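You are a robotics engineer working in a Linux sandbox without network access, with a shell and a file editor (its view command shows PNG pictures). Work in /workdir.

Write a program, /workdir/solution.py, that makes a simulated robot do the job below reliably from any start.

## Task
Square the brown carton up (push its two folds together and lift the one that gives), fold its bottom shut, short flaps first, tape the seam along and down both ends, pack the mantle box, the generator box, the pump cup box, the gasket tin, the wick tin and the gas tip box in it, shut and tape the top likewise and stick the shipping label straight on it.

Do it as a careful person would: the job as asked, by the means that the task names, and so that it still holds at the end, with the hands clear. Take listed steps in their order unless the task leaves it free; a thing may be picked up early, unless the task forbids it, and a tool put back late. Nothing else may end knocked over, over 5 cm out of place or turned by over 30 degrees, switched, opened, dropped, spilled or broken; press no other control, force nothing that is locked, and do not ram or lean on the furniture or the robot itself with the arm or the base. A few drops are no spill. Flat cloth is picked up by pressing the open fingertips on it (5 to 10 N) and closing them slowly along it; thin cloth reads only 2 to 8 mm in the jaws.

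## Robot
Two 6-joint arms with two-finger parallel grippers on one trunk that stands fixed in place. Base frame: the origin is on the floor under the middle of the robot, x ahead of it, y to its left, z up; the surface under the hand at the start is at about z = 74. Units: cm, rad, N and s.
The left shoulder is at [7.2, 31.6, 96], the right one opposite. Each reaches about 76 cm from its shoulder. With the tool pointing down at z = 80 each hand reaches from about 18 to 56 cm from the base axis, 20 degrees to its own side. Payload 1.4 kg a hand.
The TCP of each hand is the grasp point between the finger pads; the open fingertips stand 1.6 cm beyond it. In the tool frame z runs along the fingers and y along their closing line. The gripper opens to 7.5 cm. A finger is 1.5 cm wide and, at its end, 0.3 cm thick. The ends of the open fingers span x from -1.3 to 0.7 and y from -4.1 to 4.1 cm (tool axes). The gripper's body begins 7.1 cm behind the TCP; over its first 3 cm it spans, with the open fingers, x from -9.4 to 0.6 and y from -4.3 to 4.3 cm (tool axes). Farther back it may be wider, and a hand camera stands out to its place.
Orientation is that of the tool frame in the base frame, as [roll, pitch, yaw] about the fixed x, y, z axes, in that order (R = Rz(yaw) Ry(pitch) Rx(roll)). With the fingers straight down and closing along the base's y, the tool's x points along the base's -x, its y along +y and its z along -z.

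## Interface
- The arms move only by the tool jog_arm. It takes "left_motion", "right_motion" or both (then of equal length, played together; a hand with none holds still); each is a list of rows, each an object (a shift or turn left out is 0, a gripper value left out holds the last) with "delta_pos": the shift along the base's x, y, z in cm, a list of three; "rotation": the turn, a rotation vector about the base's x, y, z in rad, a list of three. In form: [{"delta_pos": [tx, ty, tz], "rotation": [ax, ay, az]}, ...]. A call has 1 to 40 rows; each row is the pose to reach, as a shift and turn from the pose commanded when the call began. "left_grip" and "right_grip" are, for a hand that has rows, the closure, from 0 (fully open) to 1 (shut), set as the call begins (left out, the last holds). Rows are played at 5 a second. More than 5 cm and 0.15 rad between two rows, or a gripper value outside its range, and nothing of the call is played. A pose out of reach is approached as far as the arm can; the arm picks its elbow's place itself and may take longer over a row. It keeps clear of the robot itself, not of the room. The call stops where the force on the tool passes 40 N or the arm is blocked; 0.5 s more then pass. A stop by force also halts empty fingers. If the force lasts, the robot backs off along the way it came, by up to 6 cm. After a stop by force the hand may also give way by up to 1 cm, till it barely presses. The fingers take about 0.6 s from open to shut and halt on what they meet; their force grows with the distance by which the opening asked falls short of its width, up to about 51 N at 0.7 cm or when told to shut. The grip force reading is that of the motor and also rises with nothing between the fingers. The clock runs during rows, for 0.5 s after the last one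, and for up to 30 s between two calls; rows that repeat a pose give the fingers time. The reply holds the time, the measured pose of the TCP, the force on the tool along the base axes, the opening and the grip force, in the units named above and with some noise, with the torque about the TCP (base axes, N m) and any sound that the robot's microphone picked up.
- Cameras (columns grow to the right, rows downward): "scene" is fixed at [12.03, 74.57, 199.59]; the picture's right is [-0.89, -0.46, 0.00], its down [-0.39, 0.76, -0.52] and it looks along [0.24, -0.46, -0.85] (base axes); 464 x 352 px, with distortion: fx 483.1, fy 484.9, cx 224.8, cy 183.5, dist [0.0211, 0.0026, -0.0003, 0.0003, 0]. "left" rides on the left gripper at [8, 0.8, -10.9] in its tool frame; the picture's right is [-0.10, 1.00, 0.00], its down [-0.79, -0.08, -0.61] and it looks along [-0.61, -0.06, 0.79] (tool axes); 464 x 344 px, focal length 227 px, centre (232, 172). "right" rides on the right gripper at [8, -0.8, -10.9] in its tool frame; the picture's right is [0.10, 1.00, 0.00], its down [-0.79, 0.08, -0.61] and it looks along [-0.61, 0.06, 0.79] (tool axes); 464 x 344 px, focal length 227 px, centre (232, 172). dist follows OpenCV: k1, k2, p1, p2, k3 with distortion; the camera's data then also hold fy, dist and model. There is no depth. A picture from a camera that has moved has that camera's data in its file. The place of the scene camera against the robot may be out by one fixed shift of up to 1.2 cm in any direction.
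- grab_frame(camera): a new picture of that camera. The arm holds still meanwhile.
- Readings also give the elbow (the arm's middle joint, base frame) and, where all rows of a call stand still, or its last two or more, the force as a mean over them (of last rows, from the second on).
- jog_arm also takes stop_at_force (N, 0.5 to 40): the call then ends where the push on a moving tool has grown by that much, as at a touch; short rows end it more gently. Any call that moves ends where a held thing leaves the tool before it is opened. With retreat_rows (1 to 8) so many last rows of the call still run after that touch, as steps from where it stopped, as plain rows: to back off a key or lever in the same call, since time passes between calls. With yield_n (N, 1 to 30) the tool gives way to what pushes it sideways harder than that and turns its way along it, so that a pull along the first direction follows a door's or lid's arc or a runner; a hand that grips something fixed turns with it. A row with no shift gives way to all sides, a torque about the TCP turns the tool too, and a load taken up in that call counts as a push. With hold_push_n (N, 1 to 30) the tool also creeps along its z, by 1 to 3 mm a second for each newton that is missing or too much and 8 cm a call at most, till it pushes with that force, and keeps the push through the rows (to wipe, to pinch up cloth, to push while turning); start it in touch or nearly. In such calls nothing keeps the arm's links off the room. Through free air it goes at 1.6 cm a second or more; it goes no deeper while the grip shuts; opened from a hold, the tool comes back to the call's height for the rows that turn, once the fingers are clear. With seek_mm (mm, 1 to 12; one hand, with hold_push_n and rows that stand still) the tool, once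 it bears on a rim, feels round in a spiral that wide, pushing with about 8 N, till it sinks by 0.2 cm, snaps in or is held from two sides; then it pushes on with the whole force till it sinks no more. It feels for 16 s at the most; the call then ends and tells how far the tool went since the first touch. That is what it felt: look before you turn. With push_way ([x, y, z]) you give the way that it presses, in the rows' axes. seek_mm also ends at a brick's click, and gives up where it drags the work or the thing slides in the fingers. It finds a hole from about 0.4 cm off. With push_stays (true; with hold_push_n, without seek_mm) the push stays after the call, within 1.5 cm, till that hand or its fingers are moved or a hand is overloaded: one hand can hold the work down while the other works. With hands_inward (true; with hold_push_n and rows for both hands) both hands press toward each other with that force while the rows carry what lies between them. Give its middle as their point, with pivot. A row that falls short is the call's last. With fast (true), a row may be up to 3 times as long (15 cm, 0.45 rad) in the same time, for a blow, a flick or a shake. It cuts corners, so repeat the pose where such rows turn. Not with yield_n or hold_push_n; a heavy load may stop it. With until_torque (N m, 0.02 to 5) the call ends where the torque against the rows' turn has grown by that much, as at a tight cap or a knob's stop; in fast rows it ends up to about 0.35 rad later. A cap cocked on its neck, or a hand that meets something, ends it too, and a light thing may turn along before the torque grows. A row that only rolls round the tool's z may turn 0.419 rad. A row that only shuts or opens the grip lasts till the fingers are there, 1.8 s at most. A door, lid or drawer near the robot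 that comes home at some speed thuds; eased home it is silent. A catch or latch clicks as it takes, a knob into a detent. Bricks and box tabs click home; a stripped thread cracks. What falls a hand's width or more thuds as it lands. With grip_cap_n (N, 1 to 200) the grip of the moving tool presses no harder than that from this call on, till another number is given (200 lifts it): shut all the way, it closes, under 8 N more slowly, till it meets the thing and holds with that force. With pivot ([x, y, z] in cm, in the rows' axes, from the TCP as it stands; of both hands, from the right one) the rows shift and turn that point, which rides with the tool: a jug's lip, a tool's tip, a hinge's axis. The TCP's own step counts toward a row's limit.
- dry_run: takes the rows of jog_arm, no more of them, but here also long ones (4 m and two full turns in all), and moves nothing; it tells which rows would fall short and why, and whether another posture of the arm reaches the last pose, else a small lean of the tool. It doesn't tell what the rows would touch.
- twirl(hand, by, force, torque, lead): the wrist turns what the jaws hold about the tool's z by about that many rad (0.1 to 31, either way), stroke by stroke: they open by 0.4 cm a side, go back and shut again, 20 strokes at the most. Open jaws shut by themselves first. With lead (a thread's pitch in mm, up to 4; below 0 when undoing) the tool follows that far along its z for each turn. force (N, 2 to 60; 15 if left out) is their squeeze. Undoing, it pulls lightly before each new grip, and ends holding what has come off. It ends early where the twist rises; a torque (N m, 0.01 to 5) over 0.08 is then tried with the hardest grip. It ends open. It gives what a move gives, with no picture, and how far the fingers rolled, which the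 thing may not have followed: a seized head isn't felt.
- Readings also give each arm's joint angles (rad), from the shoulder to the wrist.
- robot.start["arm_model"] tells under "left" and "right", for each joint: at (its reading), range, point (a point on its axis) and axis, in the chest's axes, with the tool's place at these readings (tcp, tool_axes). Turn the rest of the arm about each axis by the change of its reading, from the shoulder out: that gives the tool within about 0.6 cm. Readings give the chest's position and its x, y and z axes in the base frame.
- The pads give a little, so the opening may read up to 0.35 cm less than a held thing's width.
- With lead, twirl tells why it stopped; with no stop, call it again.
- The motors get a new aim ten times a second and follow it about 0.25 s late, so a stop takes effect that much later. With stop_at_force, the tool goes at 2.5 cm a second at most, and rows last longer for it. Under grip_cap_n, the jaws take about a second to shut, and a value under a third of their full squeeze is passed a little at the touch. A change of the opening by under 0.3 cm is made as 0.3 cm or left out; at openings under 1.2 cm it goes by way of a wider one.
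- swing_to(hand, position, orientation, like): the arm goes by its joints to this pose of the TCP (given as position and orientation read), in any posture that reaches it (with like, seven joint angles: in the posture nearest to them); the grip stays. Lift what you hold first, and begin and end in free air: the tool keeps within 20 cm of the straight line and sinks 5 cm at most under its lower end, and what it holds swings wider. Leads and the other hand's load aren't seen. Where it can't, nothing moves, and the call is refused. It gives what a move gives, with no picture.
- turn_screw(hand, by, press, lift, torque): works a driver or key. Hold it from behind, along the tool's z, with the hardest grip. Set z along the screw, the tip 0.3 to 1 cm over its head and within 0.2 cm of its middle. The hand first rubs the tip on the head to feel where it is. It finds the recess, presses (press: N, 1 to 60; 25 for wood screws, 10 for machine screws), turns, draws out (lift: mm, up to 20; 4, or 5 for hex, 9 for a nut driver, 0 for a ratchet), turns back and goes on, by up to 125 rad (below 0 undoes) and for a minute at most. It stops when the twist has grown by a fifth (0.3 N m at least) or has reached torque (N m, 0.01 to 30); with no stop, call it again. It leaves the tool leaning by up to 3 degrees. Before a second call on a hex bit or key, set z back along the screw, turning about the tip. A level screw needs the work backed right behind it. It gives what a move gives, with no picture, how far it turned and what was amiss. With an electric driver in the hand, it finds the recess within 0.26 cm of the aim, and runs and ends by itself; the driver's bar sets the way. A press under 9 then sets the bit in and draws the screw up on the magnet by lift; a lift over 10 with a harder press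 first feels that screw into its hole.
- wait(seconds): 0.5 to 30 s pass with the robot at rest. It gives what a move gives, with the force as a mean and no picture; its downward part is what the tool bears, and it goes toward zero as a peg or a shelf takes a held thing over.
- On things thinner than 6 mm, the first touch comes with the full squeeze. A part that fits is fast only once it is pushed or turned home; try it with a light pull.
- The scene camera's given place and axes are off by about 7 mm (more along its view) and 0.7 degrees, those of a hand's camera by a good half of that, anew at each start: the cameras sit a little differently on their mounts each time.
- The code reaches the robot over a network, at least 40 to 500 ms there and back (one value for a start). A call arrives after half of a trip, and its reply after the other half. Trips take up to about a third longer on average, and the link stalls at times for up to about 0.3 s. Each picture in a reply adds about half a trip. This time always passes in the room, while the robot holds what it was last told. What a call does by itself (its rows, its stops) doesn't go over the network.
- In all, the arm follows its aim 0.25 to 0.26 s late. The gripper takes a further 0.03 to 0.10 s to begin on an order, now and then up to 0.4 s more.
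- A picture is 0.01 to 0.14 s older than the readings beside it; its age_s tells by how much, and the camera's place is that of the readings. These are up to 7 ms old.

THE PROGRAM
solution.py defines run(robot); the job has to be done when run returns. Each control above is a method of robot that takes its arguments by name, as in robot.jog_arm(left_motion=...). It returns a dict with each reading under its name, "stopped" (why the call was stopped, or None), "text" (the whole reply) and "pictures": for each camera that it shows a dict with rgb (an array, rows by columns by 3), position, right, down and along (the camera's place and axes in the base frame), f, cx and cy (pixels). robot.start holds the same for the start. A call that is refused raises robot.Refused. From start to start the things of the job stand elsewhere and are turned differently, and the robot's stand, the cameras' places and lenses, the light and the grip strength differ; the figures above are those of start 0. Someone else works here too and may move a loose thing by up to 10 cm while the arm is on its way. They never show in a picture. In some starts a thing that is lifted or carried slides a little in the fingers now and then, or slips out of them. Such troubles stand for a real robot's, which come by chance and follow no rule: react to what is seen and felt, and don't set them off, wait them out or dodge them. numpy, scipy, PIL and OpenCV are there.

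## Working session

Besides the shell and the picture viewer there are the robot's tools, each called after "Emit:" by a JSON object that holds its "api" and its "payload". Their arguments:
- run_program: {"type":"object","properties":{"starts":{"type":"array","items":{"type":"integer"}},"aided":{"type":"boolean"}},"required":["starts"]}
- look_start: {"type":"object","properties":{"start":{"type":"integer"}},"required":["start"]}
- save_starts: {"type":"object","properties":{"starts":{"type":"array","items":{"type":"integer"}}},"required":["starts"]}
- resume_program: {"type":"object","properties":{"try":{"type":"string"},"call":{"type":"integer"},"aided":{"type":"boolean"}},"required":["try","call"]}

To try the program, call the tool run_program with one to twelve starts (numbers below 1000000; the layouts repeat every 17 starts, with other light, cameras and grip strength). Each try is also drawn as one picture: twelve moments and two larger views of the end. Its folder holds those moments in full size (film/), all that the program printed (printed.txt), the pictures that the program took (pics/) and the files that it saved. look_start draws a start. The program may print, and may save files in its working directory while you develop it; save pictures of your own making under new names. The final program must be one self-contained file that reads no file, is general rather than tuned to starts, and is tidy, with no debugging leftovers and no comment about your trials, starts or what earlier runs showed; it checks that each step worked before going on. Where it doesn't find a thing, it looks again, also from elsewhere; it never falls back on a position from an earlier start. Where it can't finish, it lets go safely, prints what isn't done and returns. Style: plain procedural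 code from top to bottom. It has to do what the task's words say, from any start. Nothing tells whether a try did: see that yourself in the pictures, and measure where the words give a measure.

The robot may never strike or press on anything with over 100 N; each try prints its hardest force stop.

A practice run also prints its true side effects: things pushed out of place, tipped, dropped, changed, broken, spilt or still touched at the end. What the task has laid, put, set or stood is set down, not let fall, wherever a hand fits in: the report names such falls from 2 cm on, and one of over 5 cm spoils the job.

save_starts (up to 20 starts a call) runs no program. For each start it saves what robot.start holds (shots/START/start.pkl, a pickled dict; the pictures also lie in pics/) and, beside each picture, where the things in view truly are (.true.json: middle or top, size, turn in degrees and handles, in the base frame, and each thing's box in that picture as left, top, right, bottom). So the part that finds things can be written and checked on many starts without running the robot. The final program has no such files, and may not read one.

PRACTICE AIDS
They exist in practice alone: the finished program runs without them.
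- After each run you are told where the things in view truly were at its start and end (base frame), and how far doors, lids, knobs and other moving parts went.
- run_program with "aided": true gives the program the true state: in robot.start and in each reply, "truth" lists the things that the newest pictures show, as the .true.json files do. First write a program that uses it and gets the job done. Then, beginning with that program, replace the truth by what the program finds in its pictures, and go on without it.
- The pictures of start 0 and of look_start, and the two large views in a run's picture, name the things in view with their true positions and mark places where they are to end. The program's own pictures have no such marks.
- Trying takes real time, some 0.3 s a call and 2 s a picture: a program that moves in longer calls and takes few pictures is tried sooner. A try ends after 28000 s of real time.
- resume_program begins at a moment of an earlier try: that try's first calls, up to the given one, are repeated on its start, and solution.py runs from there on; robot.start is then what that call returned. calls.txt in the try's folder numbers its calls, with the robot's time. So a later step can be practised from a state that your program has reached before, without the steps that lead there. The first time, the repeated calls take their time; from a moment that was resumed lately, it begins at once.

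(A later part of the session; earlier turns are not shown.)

View /tmp/v1.png

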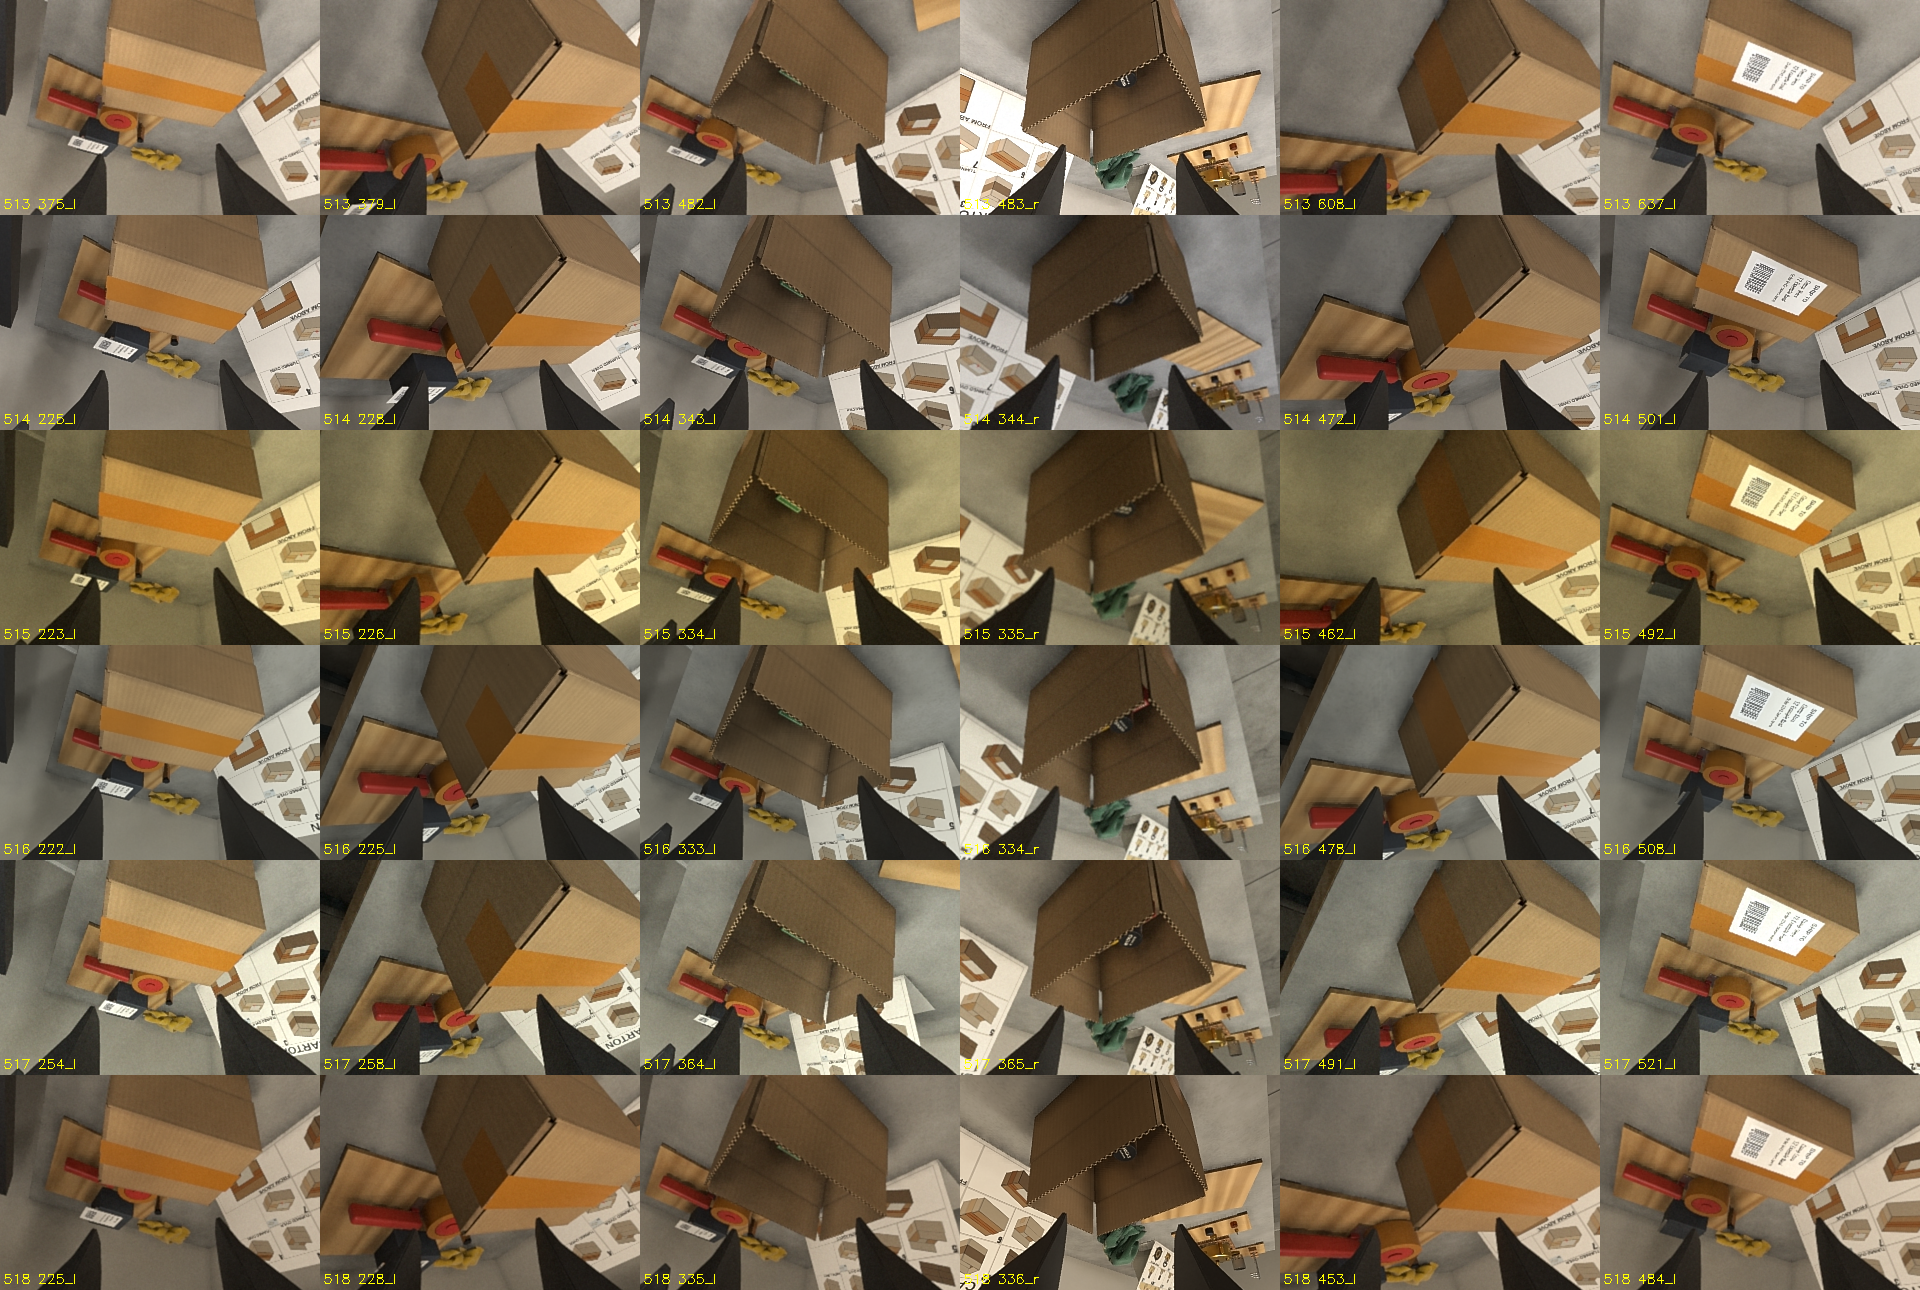

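View /tmp/v2.png

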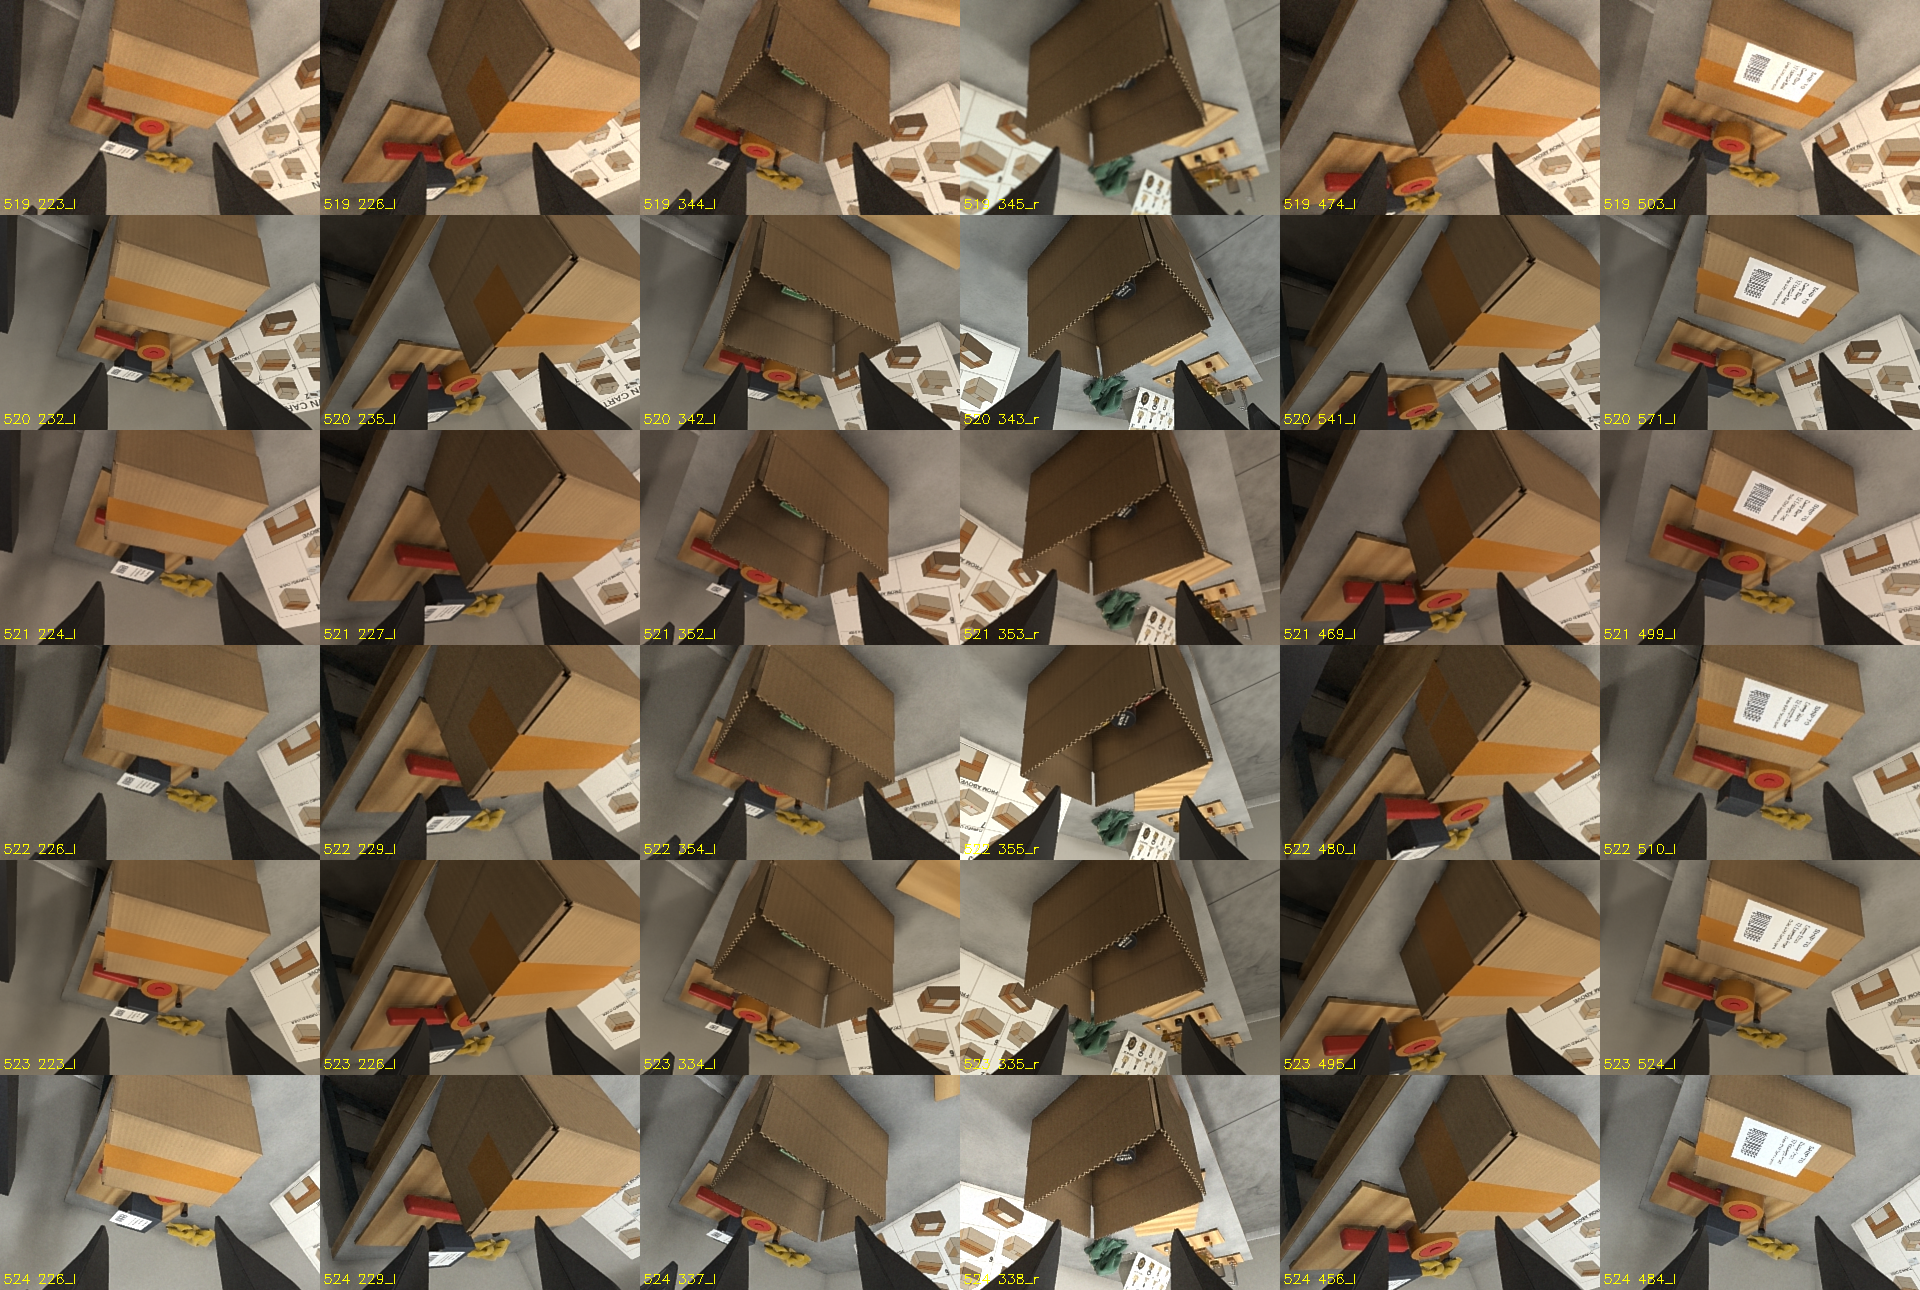

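```bash
cd /workdir && cat seq.py | head -30; for s in 513 514 519 520; do echo == $s; grep -n -i -E "thud|left the|leaves|slip|stopped|refus" runs/192_start$s/calls.txt | cut -c1-200 | head -20; done; head -5 runs/192_start513/calls.txt | cut -c1-250
```

```text
import glob,sys,cv2,numpy as np
out,r,a,b,side=sys.argv[1],sys.argv[2],int(sys.argv[3]),int(sys.argv[4]),sys.argv[5]
fs=[f for f in sorted(glob.glob(r+'/pics/*.png'),key=lambda f:int(f.split('/')[-1].split('_')[0])) if a<=int(f.split('/')[-1].split('_')[0])<=b and f.split('_')[-1][0] in side]
ims=[]
for f in fs:
    im=cv2.resize(cv2.imread(f)[:240,52:412],None,fx=0.65,fy=0.65); cv2.putText(im,f.split('/')[-1][:5],(3,150),0,0.45,(0,255,255),1); ims.append(im)
while len(ims)%8: ims.append(np.zeros_like(ims[0]))
cv2.imwrite(out,np.vstack([np.hstack(ims[i:i+8]) for i in range(0,len(ims),8)])); print(len(fs))
== 513
== 514
== 519
== 520
1 4.2 s jog_arm
2 4.3 s grab_frame
3 4.4 s grab_frame
4 8.0 s jog_arm
5 8.1 s grab_frame
```

View /workdir/runs/192_start513/film.png

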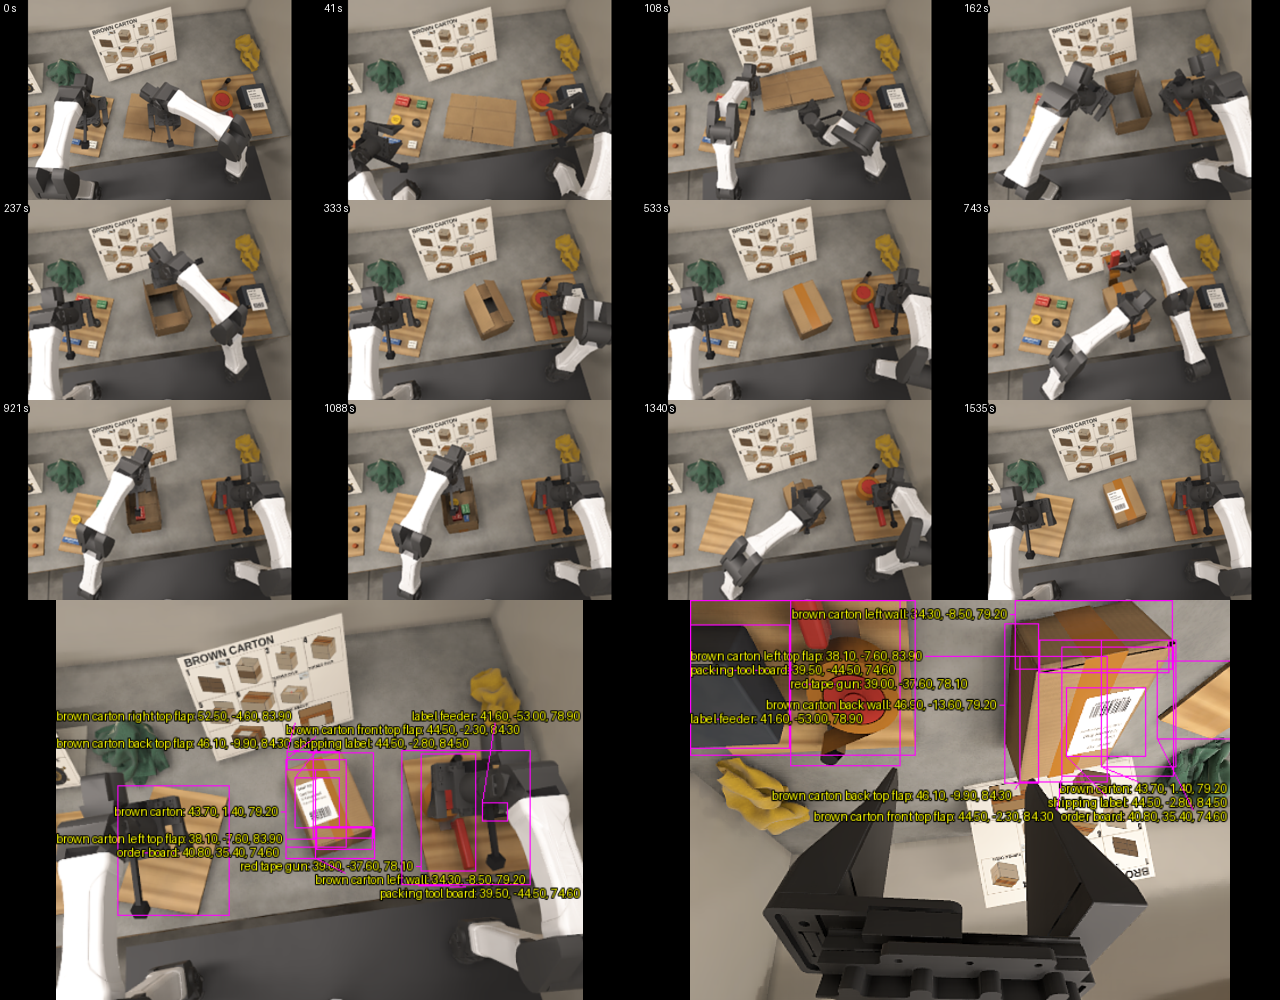

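```bash
cd /workdir && python3 seq.py /tmp/s1.png runs/192_start513 130 380 lr; python3 seq.py /tmp/s2.png runs/192_start520 400 545 lr; grep -n "def tape" -A60 p/p*.py | sed -n 1,150p | cut -d- -f3- | cut -c1-150
```

```text
39
29
p/p8_tape.py:243:def tape_contrasts():
    """By how much the seam's line is redder than the card beside it, at spots on the top and down the near wall."""
    views = see_carton((1.5, 1, 6, 2, 0.1, 0.1, 2, 2))
    middle, ahead, left = top_frame()
    spots = [(middle + along * ahead, Z) for along in (9, 4.5, 0, -4.5, -9)]
    spots += [(middle - (HALF_LENGTH + CARD) * ahead - depth * Z, -ahead) for depth in (1.5, 3)]
    points, normals = (np.array(part) for part in zip(*spots))
    contrasts = []
    for view in views + watch(points[-1], ['left'], 12 * left - 14 * ahead + 14 * Z):
        sights = view['camera'][0] - points
        facing = (sights * normals).sum(1) > 0.22 * np.linalg.norm(sights, axis=1)
        pixels = project(view['camera'], points[:, None] + np.outer((-1, 0, 1, -6, -5, -4.2, 4.2, 5, 6), left))
        excess = view['rgb'] @ np.float32([math.exp(-white[view['hand']][0]), -1, 0])
        redness = np.log(sample(cv2.GaussianBlur(excess, (0, 0), 1.2), pixels).clip(0) + 6)
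        contrasts.append((redness[:, :3].mean(1) - np.median(redness[:, 3:], axis=1)) * facing * sample(view['free'], pixels).min(1))
    return np.max(contrasts, axis=0)


p/p8_tape.py:261:def tape_seam():
    """Each new try begins with a new grip on the gun."""
    for aside in (0, 0, -1, 1, 0):
        for shift in (draw_to, slide_to) * 2:
            place = known['carton'][:3]
            if taping_room(place) < 0.01 or taping_room(place + (0.5, -1, 1)) < -0.12:
                shift(taping_place())
        known['tape cut'] = False
        try:
            take_gun()
            lay_tape(aside)
            put_gun()
        except Slipped:
            withdraw('right')
            withdraw('left')
            recover_gun()
        if known['tape cut'] and tape_contrasts().min() > 0.25:
            return
        see_shut()
    raise Trouble('the tape does not hold')
```

View /tmp/s1.png

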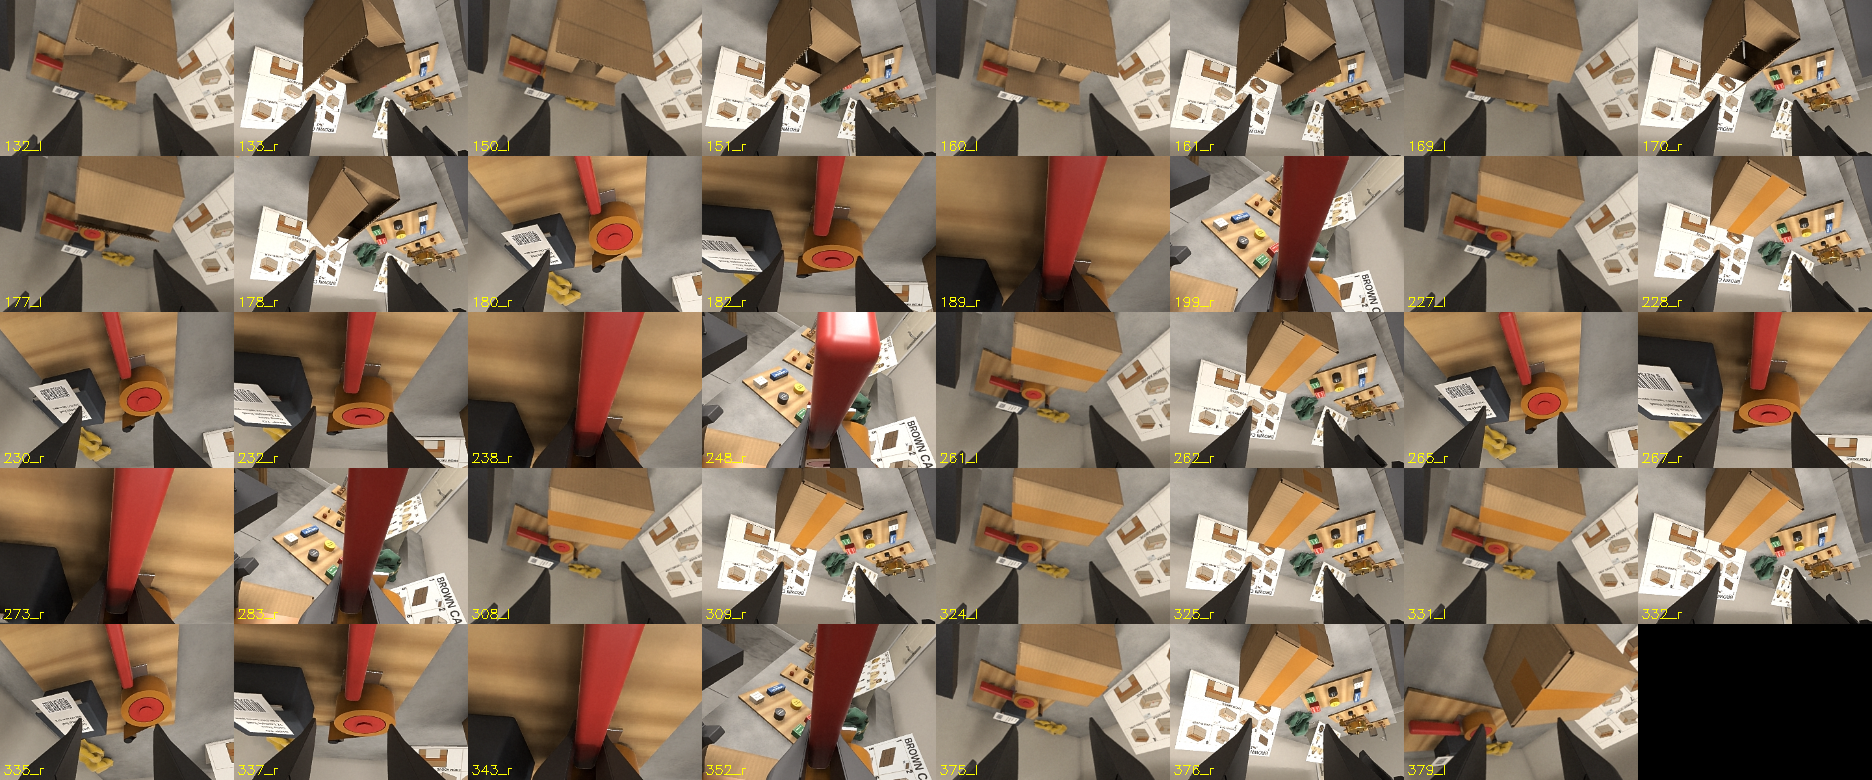

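View /tmp/s2.png

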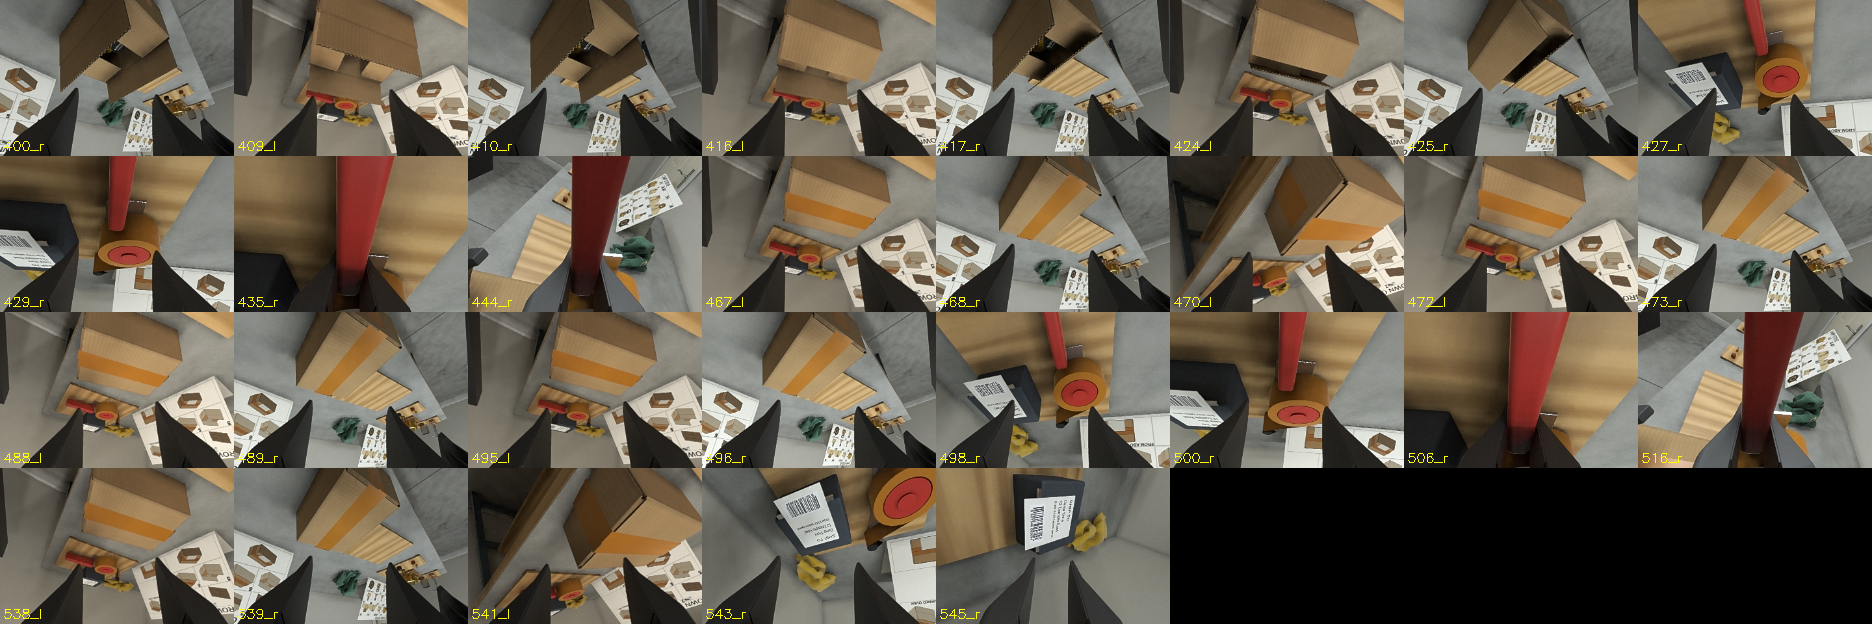

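```bash
cd /workdir && cat mkres.py | head -50; ls -t *.py | head -40; for s in 513 514 515 516 517 518 519 520 521 522 523 524; do tail -1 runs/192_start$s/calls.txt; done
```

```text
"""python3 mkres.py run pic_no rim body.py : solution.py that resumes a final run with an offline-rebuilt state"""
import sys,base64,pickle,os
from offf import *
run,n,rim,body=sys.argv[1],int(sys.argv[2]),float(sys.argv[3]),sys.argv[4]
g=load_code(); c='v/res_%s_%d.pkl'%(run.split('/')[-1],n)
if not os.path.exists(c):
    calib(g,run)
    g['take_stock']([view(g,f) for f in [f for f in files(run) if num(f)>2][:24]])
    if n:
        V=[view(g,f) for f in files(run) if num(f) in (n,n+1)]
        x,s=g['best_fit'](g['open_carton'](rim),[np.r_[xx,-5,6,0,eval(sys.argv[5])] for xx in (41,44)],(2,2,4,1.5,6,6,4,4),V,'tan',24); print(x,s)
        g['known'].update(carton=x,rim=rim)
    pickle.dump({k:g[k] for k in KEYS+('known',)},open(c,'wb'))
src=''.join(open(f).read() for f in sorted(glob.glob('p/p*.py')))
src=src[:src.index('def run(robot):')]+'''
def start(robot):
    import pickle,base64
    for k,v in pickle.loads(base64.b64decode(%r)).items(): globals()[k].update(v)
    link.update(robot=robot, reply=robot.start)
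    for hand in SIDE:
        restart(hand); realign(hand)
'''%base64.b64encode(open(c,'rb').read()).decode()+open(body).read()
open('solution.py','w').write(src)
solution.py
b4.py
mkb.py
b3.py
mkres.py
b2.py
an48.py
b1.py
an47.py
offf.py
seq.py
farcrop.py
mkinspect.py
itemlooks.py
verify.py
extra.py
e_3.py
e_2.py
t_su2.py
t_su.py
e_1.py
t_gun.py
an46.py
an45.py
lays.py
off.py
an44.py
an43.py
an42.py
lint.py
build.py
t.py
an41.py
an40.py
an39.py
an34.py
an37.py
an38.py
an36.py
an35.py
585 1535.2 s jog_arm
454 1236.8 s jog_arm
446 1221.4 s jog_arm
461 1203.3 s jog_arm
474 1225.9 s jog_arm
437 1150.4 s jog_arm
456 1255.3 s jog_arm
522 1336.2 s jog_arm
450 1242.0 s jog_arm
461 1291.1 s jog_arm
477 1274.3 s jog_arm
435 1252.8 s jog_arm
```

```bash
cd /workdir && cat mkinspect.py; echo ----; cat farcrop.py; echo ----; tail -25 v/farlook.py | cut -c1-200
```

```text
src=open('v/final_164.py').read()
src=src[:src.index('def run(robot):')]+'''def far_pose(place, target=vec(54.5, -3, 79)):
    options = []
    for roll in range(0, 360, 10):
        sight = tool(target - place, -Z)
        sight = turn(sight[:, 2], roll) @ sight
        R = turn(sight[:, 1], 17) @ sight
        options.append((place - R @ MOUNT['left'][0], R))
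    return max(options, key=lambda o: margin('left', *o))


def run(robot):
    link.update(robot=robot, reply=robot.start)
    for hand in SIDE:
        restart(hand)
        realign(hand)
    for place in (vec(60, 28, 104), vec(62, 26, 98)):
        swing({'left': [far_pose(place)]}, hold=3)
        look('left')
'''
open('v/farlook.py','w').write(src)
----
import sys,glob,cv2,numpy as np
out=[]
for r in sys.argv[2:]:
    f=sorted(glob.glob(r+'/pics/*_left.png'))[-1]
    im=cv2.imread(f)[10:170,175:300].astype(np.float32)
    im=cv2.GaussianBlur(im,(0,0),0.6); im=np.clip(im*(135/np.median(im)),0,255).astype(np.uint8)
    im=cv2.resize(im,None,fx=3.6,fy=3.2,interpolation=cv2.INTER_CUBIC)
    cv2.putText(im,r.split('start')[-1],(5,20),0,0.7,(0,255,255),2); out.append(im)
while len(out)%4 and len(out)>4: out.append(np.zeros_like(out[0]))
cv2.imwrite(sys.argv[1],np.vstack([np.hstack(out[i:i+4]) for i in range(0,len(out),4)]))
----
        put_gun()
    elif grips(hand):
        low = level(p) + min(p[2], BOARD + 2.5) * Z
        go(hand, (low, lean(hand, low, R)), step=0.5, stop_at_force=6)
    withdraw(hand)


def far_pose(place, target=vec(54.5, -3, 79)):
    options = []
    for roll in range(0, 360, 10):
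        sight = tool(target - place, -Z)
        sight = turn(sight[:, 2], roll) @ sight
        R = turn(sight[:, 1], 17) @ sight
        options.append((place - R @ MOUNT['left'][0], R))
    return max(options, key=lambda o: margin('left', *o))


def run(robot):
    link.update(robot=robot, reply=robot.start)
    for hand in SIDE:
        restart(hand)
        realign(hand)
    for place in (vec(60, 28, 104), vec(62, 26, 98)):
        swing({'left': [far_pose(place)]}, hold=3)
        look('left')
```

```bash
cd /workdir && cp v/farlook.py solution.py
```

```text
(no output)
```

Emit:
{"api": "resume_program", "payload": {"try": "runs/192_start513", "call": 585}}

```text
start 513: the program ran to its end; ended at 1546 s after 6 calls; force stops 0; side effects: none; picture: runs/193_start513/film.png
truly, at the start (base frame, cm): mantle box middle [52.8, 36.8, 76.7], turned -110.0 degrees; brown carton inside top [35.7, 4.9, 81.8], turned -106.0 degrees; generator box middle [32.2, 42.9, 76.4], turned -110.0 degrees; pump cup box middle [49.6, 26.8, 76.6], turned -106.0 degrees; gasket tin middle [43.0, 40.5, 76.4], turned -110.0 degrees; wick tin middle [39.6, 30.0, 76.8], turned -106.0 degrees; gas tip box middle [28.8, 32.5, 76.5], turned -105.0 degrees; shipping label middle [39.0, -53.0, 82.7], turned -90.0 degrees; brown carton back bottom flap middle [27.4, -8.3, 75.1], turned to 0.0 degrees (shut 90.0, open 0.0); brown carton front bottom flap middle [31.4, 6.1, 74.2], turned to 0.0 degrees (shut 90.0, open 0.0); brown carton back wall middle [36.0, -10.7, 75.1], turned to 178.0 degrees (shut 90.0, open 0.0); brown carton left bottom flap middle [32.8, 9.4, 74.8], turned to 0.0 degrees (shut 90.0, open 0.0); brown carton left wall middle [40.9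, 7.1, 74.8], turned to 2.0 degrees (shut 90.0, open 0.0); brown carton back top flap middle [44.5, -13.1, 75.1], turned to 0.0 degrees (shut 90.0, open 0.0); order board middle [40.8, 35.4, 74.6], turned -108.0 degrees; brown carton front top flap middle [48.6, 1.4, 74.2], turned to 0.0 degrees (shut 90.0, open 0.0)
truly, at the end (base frame, cm): brown carton middle [43.7, 1.4, 79.2], turned 12.0 degrees; shipping label middle [44.5, -2.8, 84.5], turned -77.0 degrees; brown carton right top flap middle [52.5, -4.6, 83.9], turned to 90.0 degrees (shut 90.0, open 0.0); brown carton right wall middle [56.2, -3.8, 79.2], turned to 89.7 degrees (shut 90.0, open 0.0); brown carton front top flap middle [44.5, -2.3, 84.3], turned to 90.3 degrees (shut 90.0, open 0.0); carton leaflet middle [78.0, 4.2, 87.3], turned -79.0 degrees; order board middle [40.8, 35.4, 74.6], turned -108.0 degrees; red tape gun middle [39.0, -37.6, 78.1], turned -1.0 degrees; brown carton left top flap middle [38.1, -7.6, 83.9], turned to 90.0 degrees (shut 90.0, open 0.0); brown carton back top flap middle [46.1, -9.9, 84.3], turned to 90.0 degrees (shut 90.0, open 0.0); brown carton left wall middle [34.3, -8.5, 79.2], turned to 89.7 degrees (shut 90.0, open 0.0); brown carton back wall middle [46.9, -13.6, 79.2], turned to 90.3 degrees (shut 90.0, open 0.0); green t-shirt middle [71.0, 46.6, 77.5], its own corners (two of the hem, then the upper outer ends) [[71.4, 54.7, 74.2], [73.3, 47.1, 74.1], [61.1, 45.0, 74.1], [78.3, 52.7, 74.3]], the middle of its top edge [65.7, 37.4, 74.2], 17% lying open; packing tool board middle [39.5, -44.5, 74.6], turned -90.0 degrees; label feeder middle [41.6, -53.0, 78.9], turned -90.0 degrees
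truly, parts that move: brown carton back bottom flap turns from 90 (shut) to 0 (open) degrees: 0 at the start, -8.6 to 90.4 on the way, 90 at the end; brown carton front bottom flap turns from 90 (shut) to 0 (open) degrees: 0 at the start, -0.5 to 90.4 on the way, 90 at the end; brown carton back wall turns from 90 (shut) to 0 (open) degrees: 178 at the start, 45 to 178 on the way, 90.3 at the end; brown carton left bottom flap turns from 90 (shut) to 0 (open) degrees: 0 at the start, 0 to 164.5 on the way, 89.7 at the end; brown carton left wall turns from 90 (shut) to 0 (open) degrees: 2 at the start, 2 to 135 on the way, 89.7 at the end; brown carton back top flap turns from 90 (shut) to 0 (open) degrees: 0 at the start, -0.7 to 90.3 on the way, 90 at the end; brown carton front top flap turns from 90 (shut) to 0 (open) degrees: 0 at the start, -1.7 to 90.3 on the way, 90.3 at the end; brown carton left top flap turns from 90 (shut) to 0 (open) degrees: 0 at the start, -1.3 to 162.3 on the way, 90 at the end
```

Emit:
{"api": "resume_program", "payload": {"try": "runs/192_start520", "call": 522}}

```text
start 520: the program ran to its end; ended at 1347 s after 6 calls; force stops 0; side effects: none; picture: runs/194_start520/film.png
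truly, at the start (base frame, cm): brown carton middle [45.4, -5.9, 74.2], turned -86.0 degrees; mantle box middle [56.6, 14.4, 76.7], turned -172.0 degrees; brown carton inside top [40.9, -6.2, 81.8], turned -86.0 degrees; generator box middle [52.2, 35.5, 76.4], turned -171.0 degrees; pump cup box middle [46.3, 12.5, 76.6], turned -167.0 degrees; gasket tin middle [55.2, 24.8, 76.4], turned -172.0 degrees; wick tin middle [44.4, 22.8, 76.8], turned -167.0 degrees; gas tip box middle [41.4, 33.5, 76.5], turned -167.0 degrees; shipping label middle [52.7, -56.0, 82.7], turned -89.0 degrees; brown carton front bottom flap middle [36.5, -6.5, 74.2], turned to 0.0 degrees (shut 90.0, open 0.0); brown carton left bottom flap middle [36.7, -3.0, 74.8], turned to 0.0 degrees (shut 90.0, open 0.0); brown carton back bottom flap middle [37.5, -21.5, 75.1], turned to 0.0 degrees (shut 90.0, open 0.0); brown carton left wall middle [45.2, -2.4, 74.8], turned to 2.0 degrees (shut 90.0, open 0.0); copper reserve cap middle [42.5, 56.2, 76.1], turned -90.0 degrees; brown carton back wall middle [46.4, -20.9, 75.1], turned to 178.0 degrees (shut 90.0, open 0.0); winged air valve middle [42.5, 63.3, 76.2], turned -90.0 degrees
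truly, at the end (base frame, cm): brown carton middle [42.2, 2.4, 79.2], turned 12.0 degrees; shipping label middle [43.4, -2.1, 84.5], turned -77.0 degrees; order board middle [49.7, 24.3, 74.6], turned -170.0 degrees; brown carton right wall middle [55.0, -2.7, 79.2], turned to 88.6 degrees (shut 90.0, open 0.0); brown carton right top flap middle [51.2, -3.6, 83.7], turned to 93.5 degrees (shut 90.0, open 0.0); brown carton front top flap middle [43.0, -1.3, 84.3], turned to 90.3 degrees (shut 90.0, open 0.0); brown carton left top flap middle [36.8, -6.6, 83.9], turned to 90.3 degrees (shut 90.0, open 0.0); brown carton back top flap middle [45.0, -8.8, 84.3], turned to 90.1 degrees (shut 90.0, open 0.0); brown carton left wall middle [33.1, -7.5, 79.2], turned to 88.6 degrees (shut 90.0, open 0.0); brown carton back wall middle [45.8, -12.5, 79.2], turned to 91.4 degrees (shut 90.0, open 0.0); green t-shirt middle [81.0, 41.6, 77.5], its own corners (two of the hem, then the upper outer ends) [[81.4, 49.7, 74.2], [83.3, 42.1, 74.1], [71.1, 40.0, 74.1], [88.3, 47.7, 74.3]], the middle of its top edge [75.7, 32.4, 74.2], 17% lying open; red tape gun middle [52.3, -40.5, 78.1], turned 0.0 degrees; packing tool board middle [53.0, -47.5, 74.6], turned -89.0 degrees; label feeder middle [55.3, -55.9, 78.9], turned -89.0 degrees
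truly, parts that move: brown carton front bottom flap turns from 90 (shut) to 0 (open) degrees: 0 at the start, 0 to 90.5 on the way, 90 at the end; brown carton left bottom flap turns from 90 (shut) to 0 (open) degrees: 0 at the start, 0 to 172 on the way, 89.7 at the end; brown carton back bottom flap turns from 90 (shut) to 0 (open) degrees: 0 at the start, -5.9 to 90.4 on the way, 90 at the end; brown carton left wall turns from 90 (shut) to 0 (open) degrees: 2 at the start, 2 to 135 on the way, 88.6 at the end; brown carton back wall turns from 90 (shut) to 0 (open) degrees: 178 at the start, 45 to 178 on the way, 91.4 at the end; brown carton back top flap turns from 90 (shut) to 0 (open) degrees: 0 at the start, -0.5 to 90.5 on the way, 90.1 at the end; brown carton front top flap turns from 90 (shut) to 0 (open) degrees: 0 at the start, -3.3 to 90.4 on the way, 90.3 at the end; brown carton left top flap turns from 90 (shut) to 0 (open) degrees: 0 at the start, -5.2 to 165.3 on the way, 90.3 at the end
```

```bash
cd /workdir; ls -d runs/19[3-9]*; python3 farcrop.py /tmp/f.png runs/19[34]_*
```

```text
runs/193_start513
runs/194_start520
```

View /tmp/f.png

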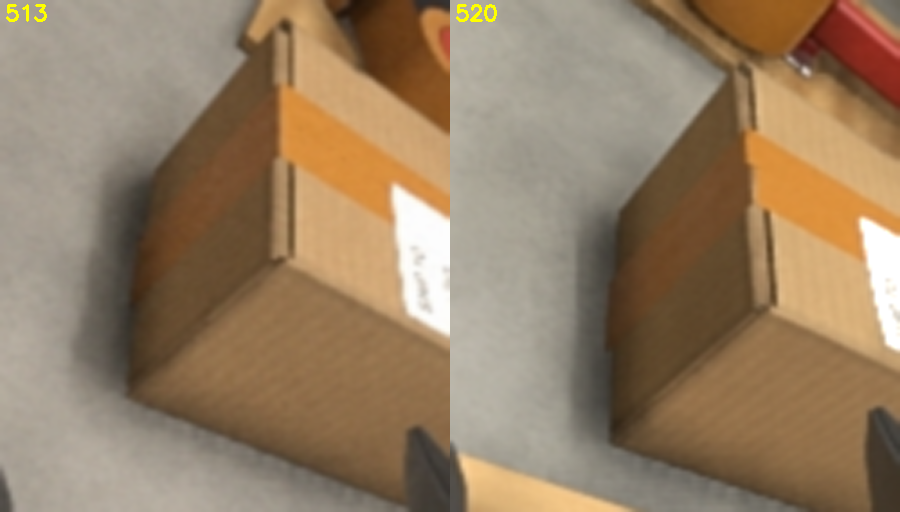

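```bash
cd /workdir && cp v/final_192.py solution.py && python3 lint.py && cmp solution.py v/final_192.py && echo restored; grep -n -E "open\(|pickle|truth|imwrite|imread|base64|sleep" solution.py | head; grep -n "print(" solution.py; sed -n '/^def run(robot)/,$p' solution.py
```

```text
unused ['run'] twice []
undefined ['np', 'math', 'cv2', 'itertools', 're']
2176 lines; longest 140 0
restored
1328:                print('A short flap is folded in, but not level: an item holds it down.')
2167:            print('Stopped: %s. Not done: %s.' % (trouble, ', '.join(name for name, _ in JOB[done:])))
2170:        print('The carton is packed, taped and labelled.')
2175:            print('The %s hand could not be taken clear: %s.' % (hand, trouble))
def run(robot):
    link.update(robot=robot, reply=robot.start)
    for hand in SIDE:
        restart(hand)
    for done, (_, steps) in enumerate(JOB):
        try:
            for step in steps:
                step()
        except (Trouble, robot.Refused) as trouble:
            print('Stopped: %s. Not done: %s.' % (trouble, ', '.join(name for name, _ in JOB[done:])))
            break
    else:
        print('The carton is packed, taped and labelled.')
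    for hand in SIDE:
        try:
            let_go(hand)
        except (Trouble, robot.Refused) as trouble:
            print('The %s hand could not be taken clear: %s.' % (hand, trouble))
```

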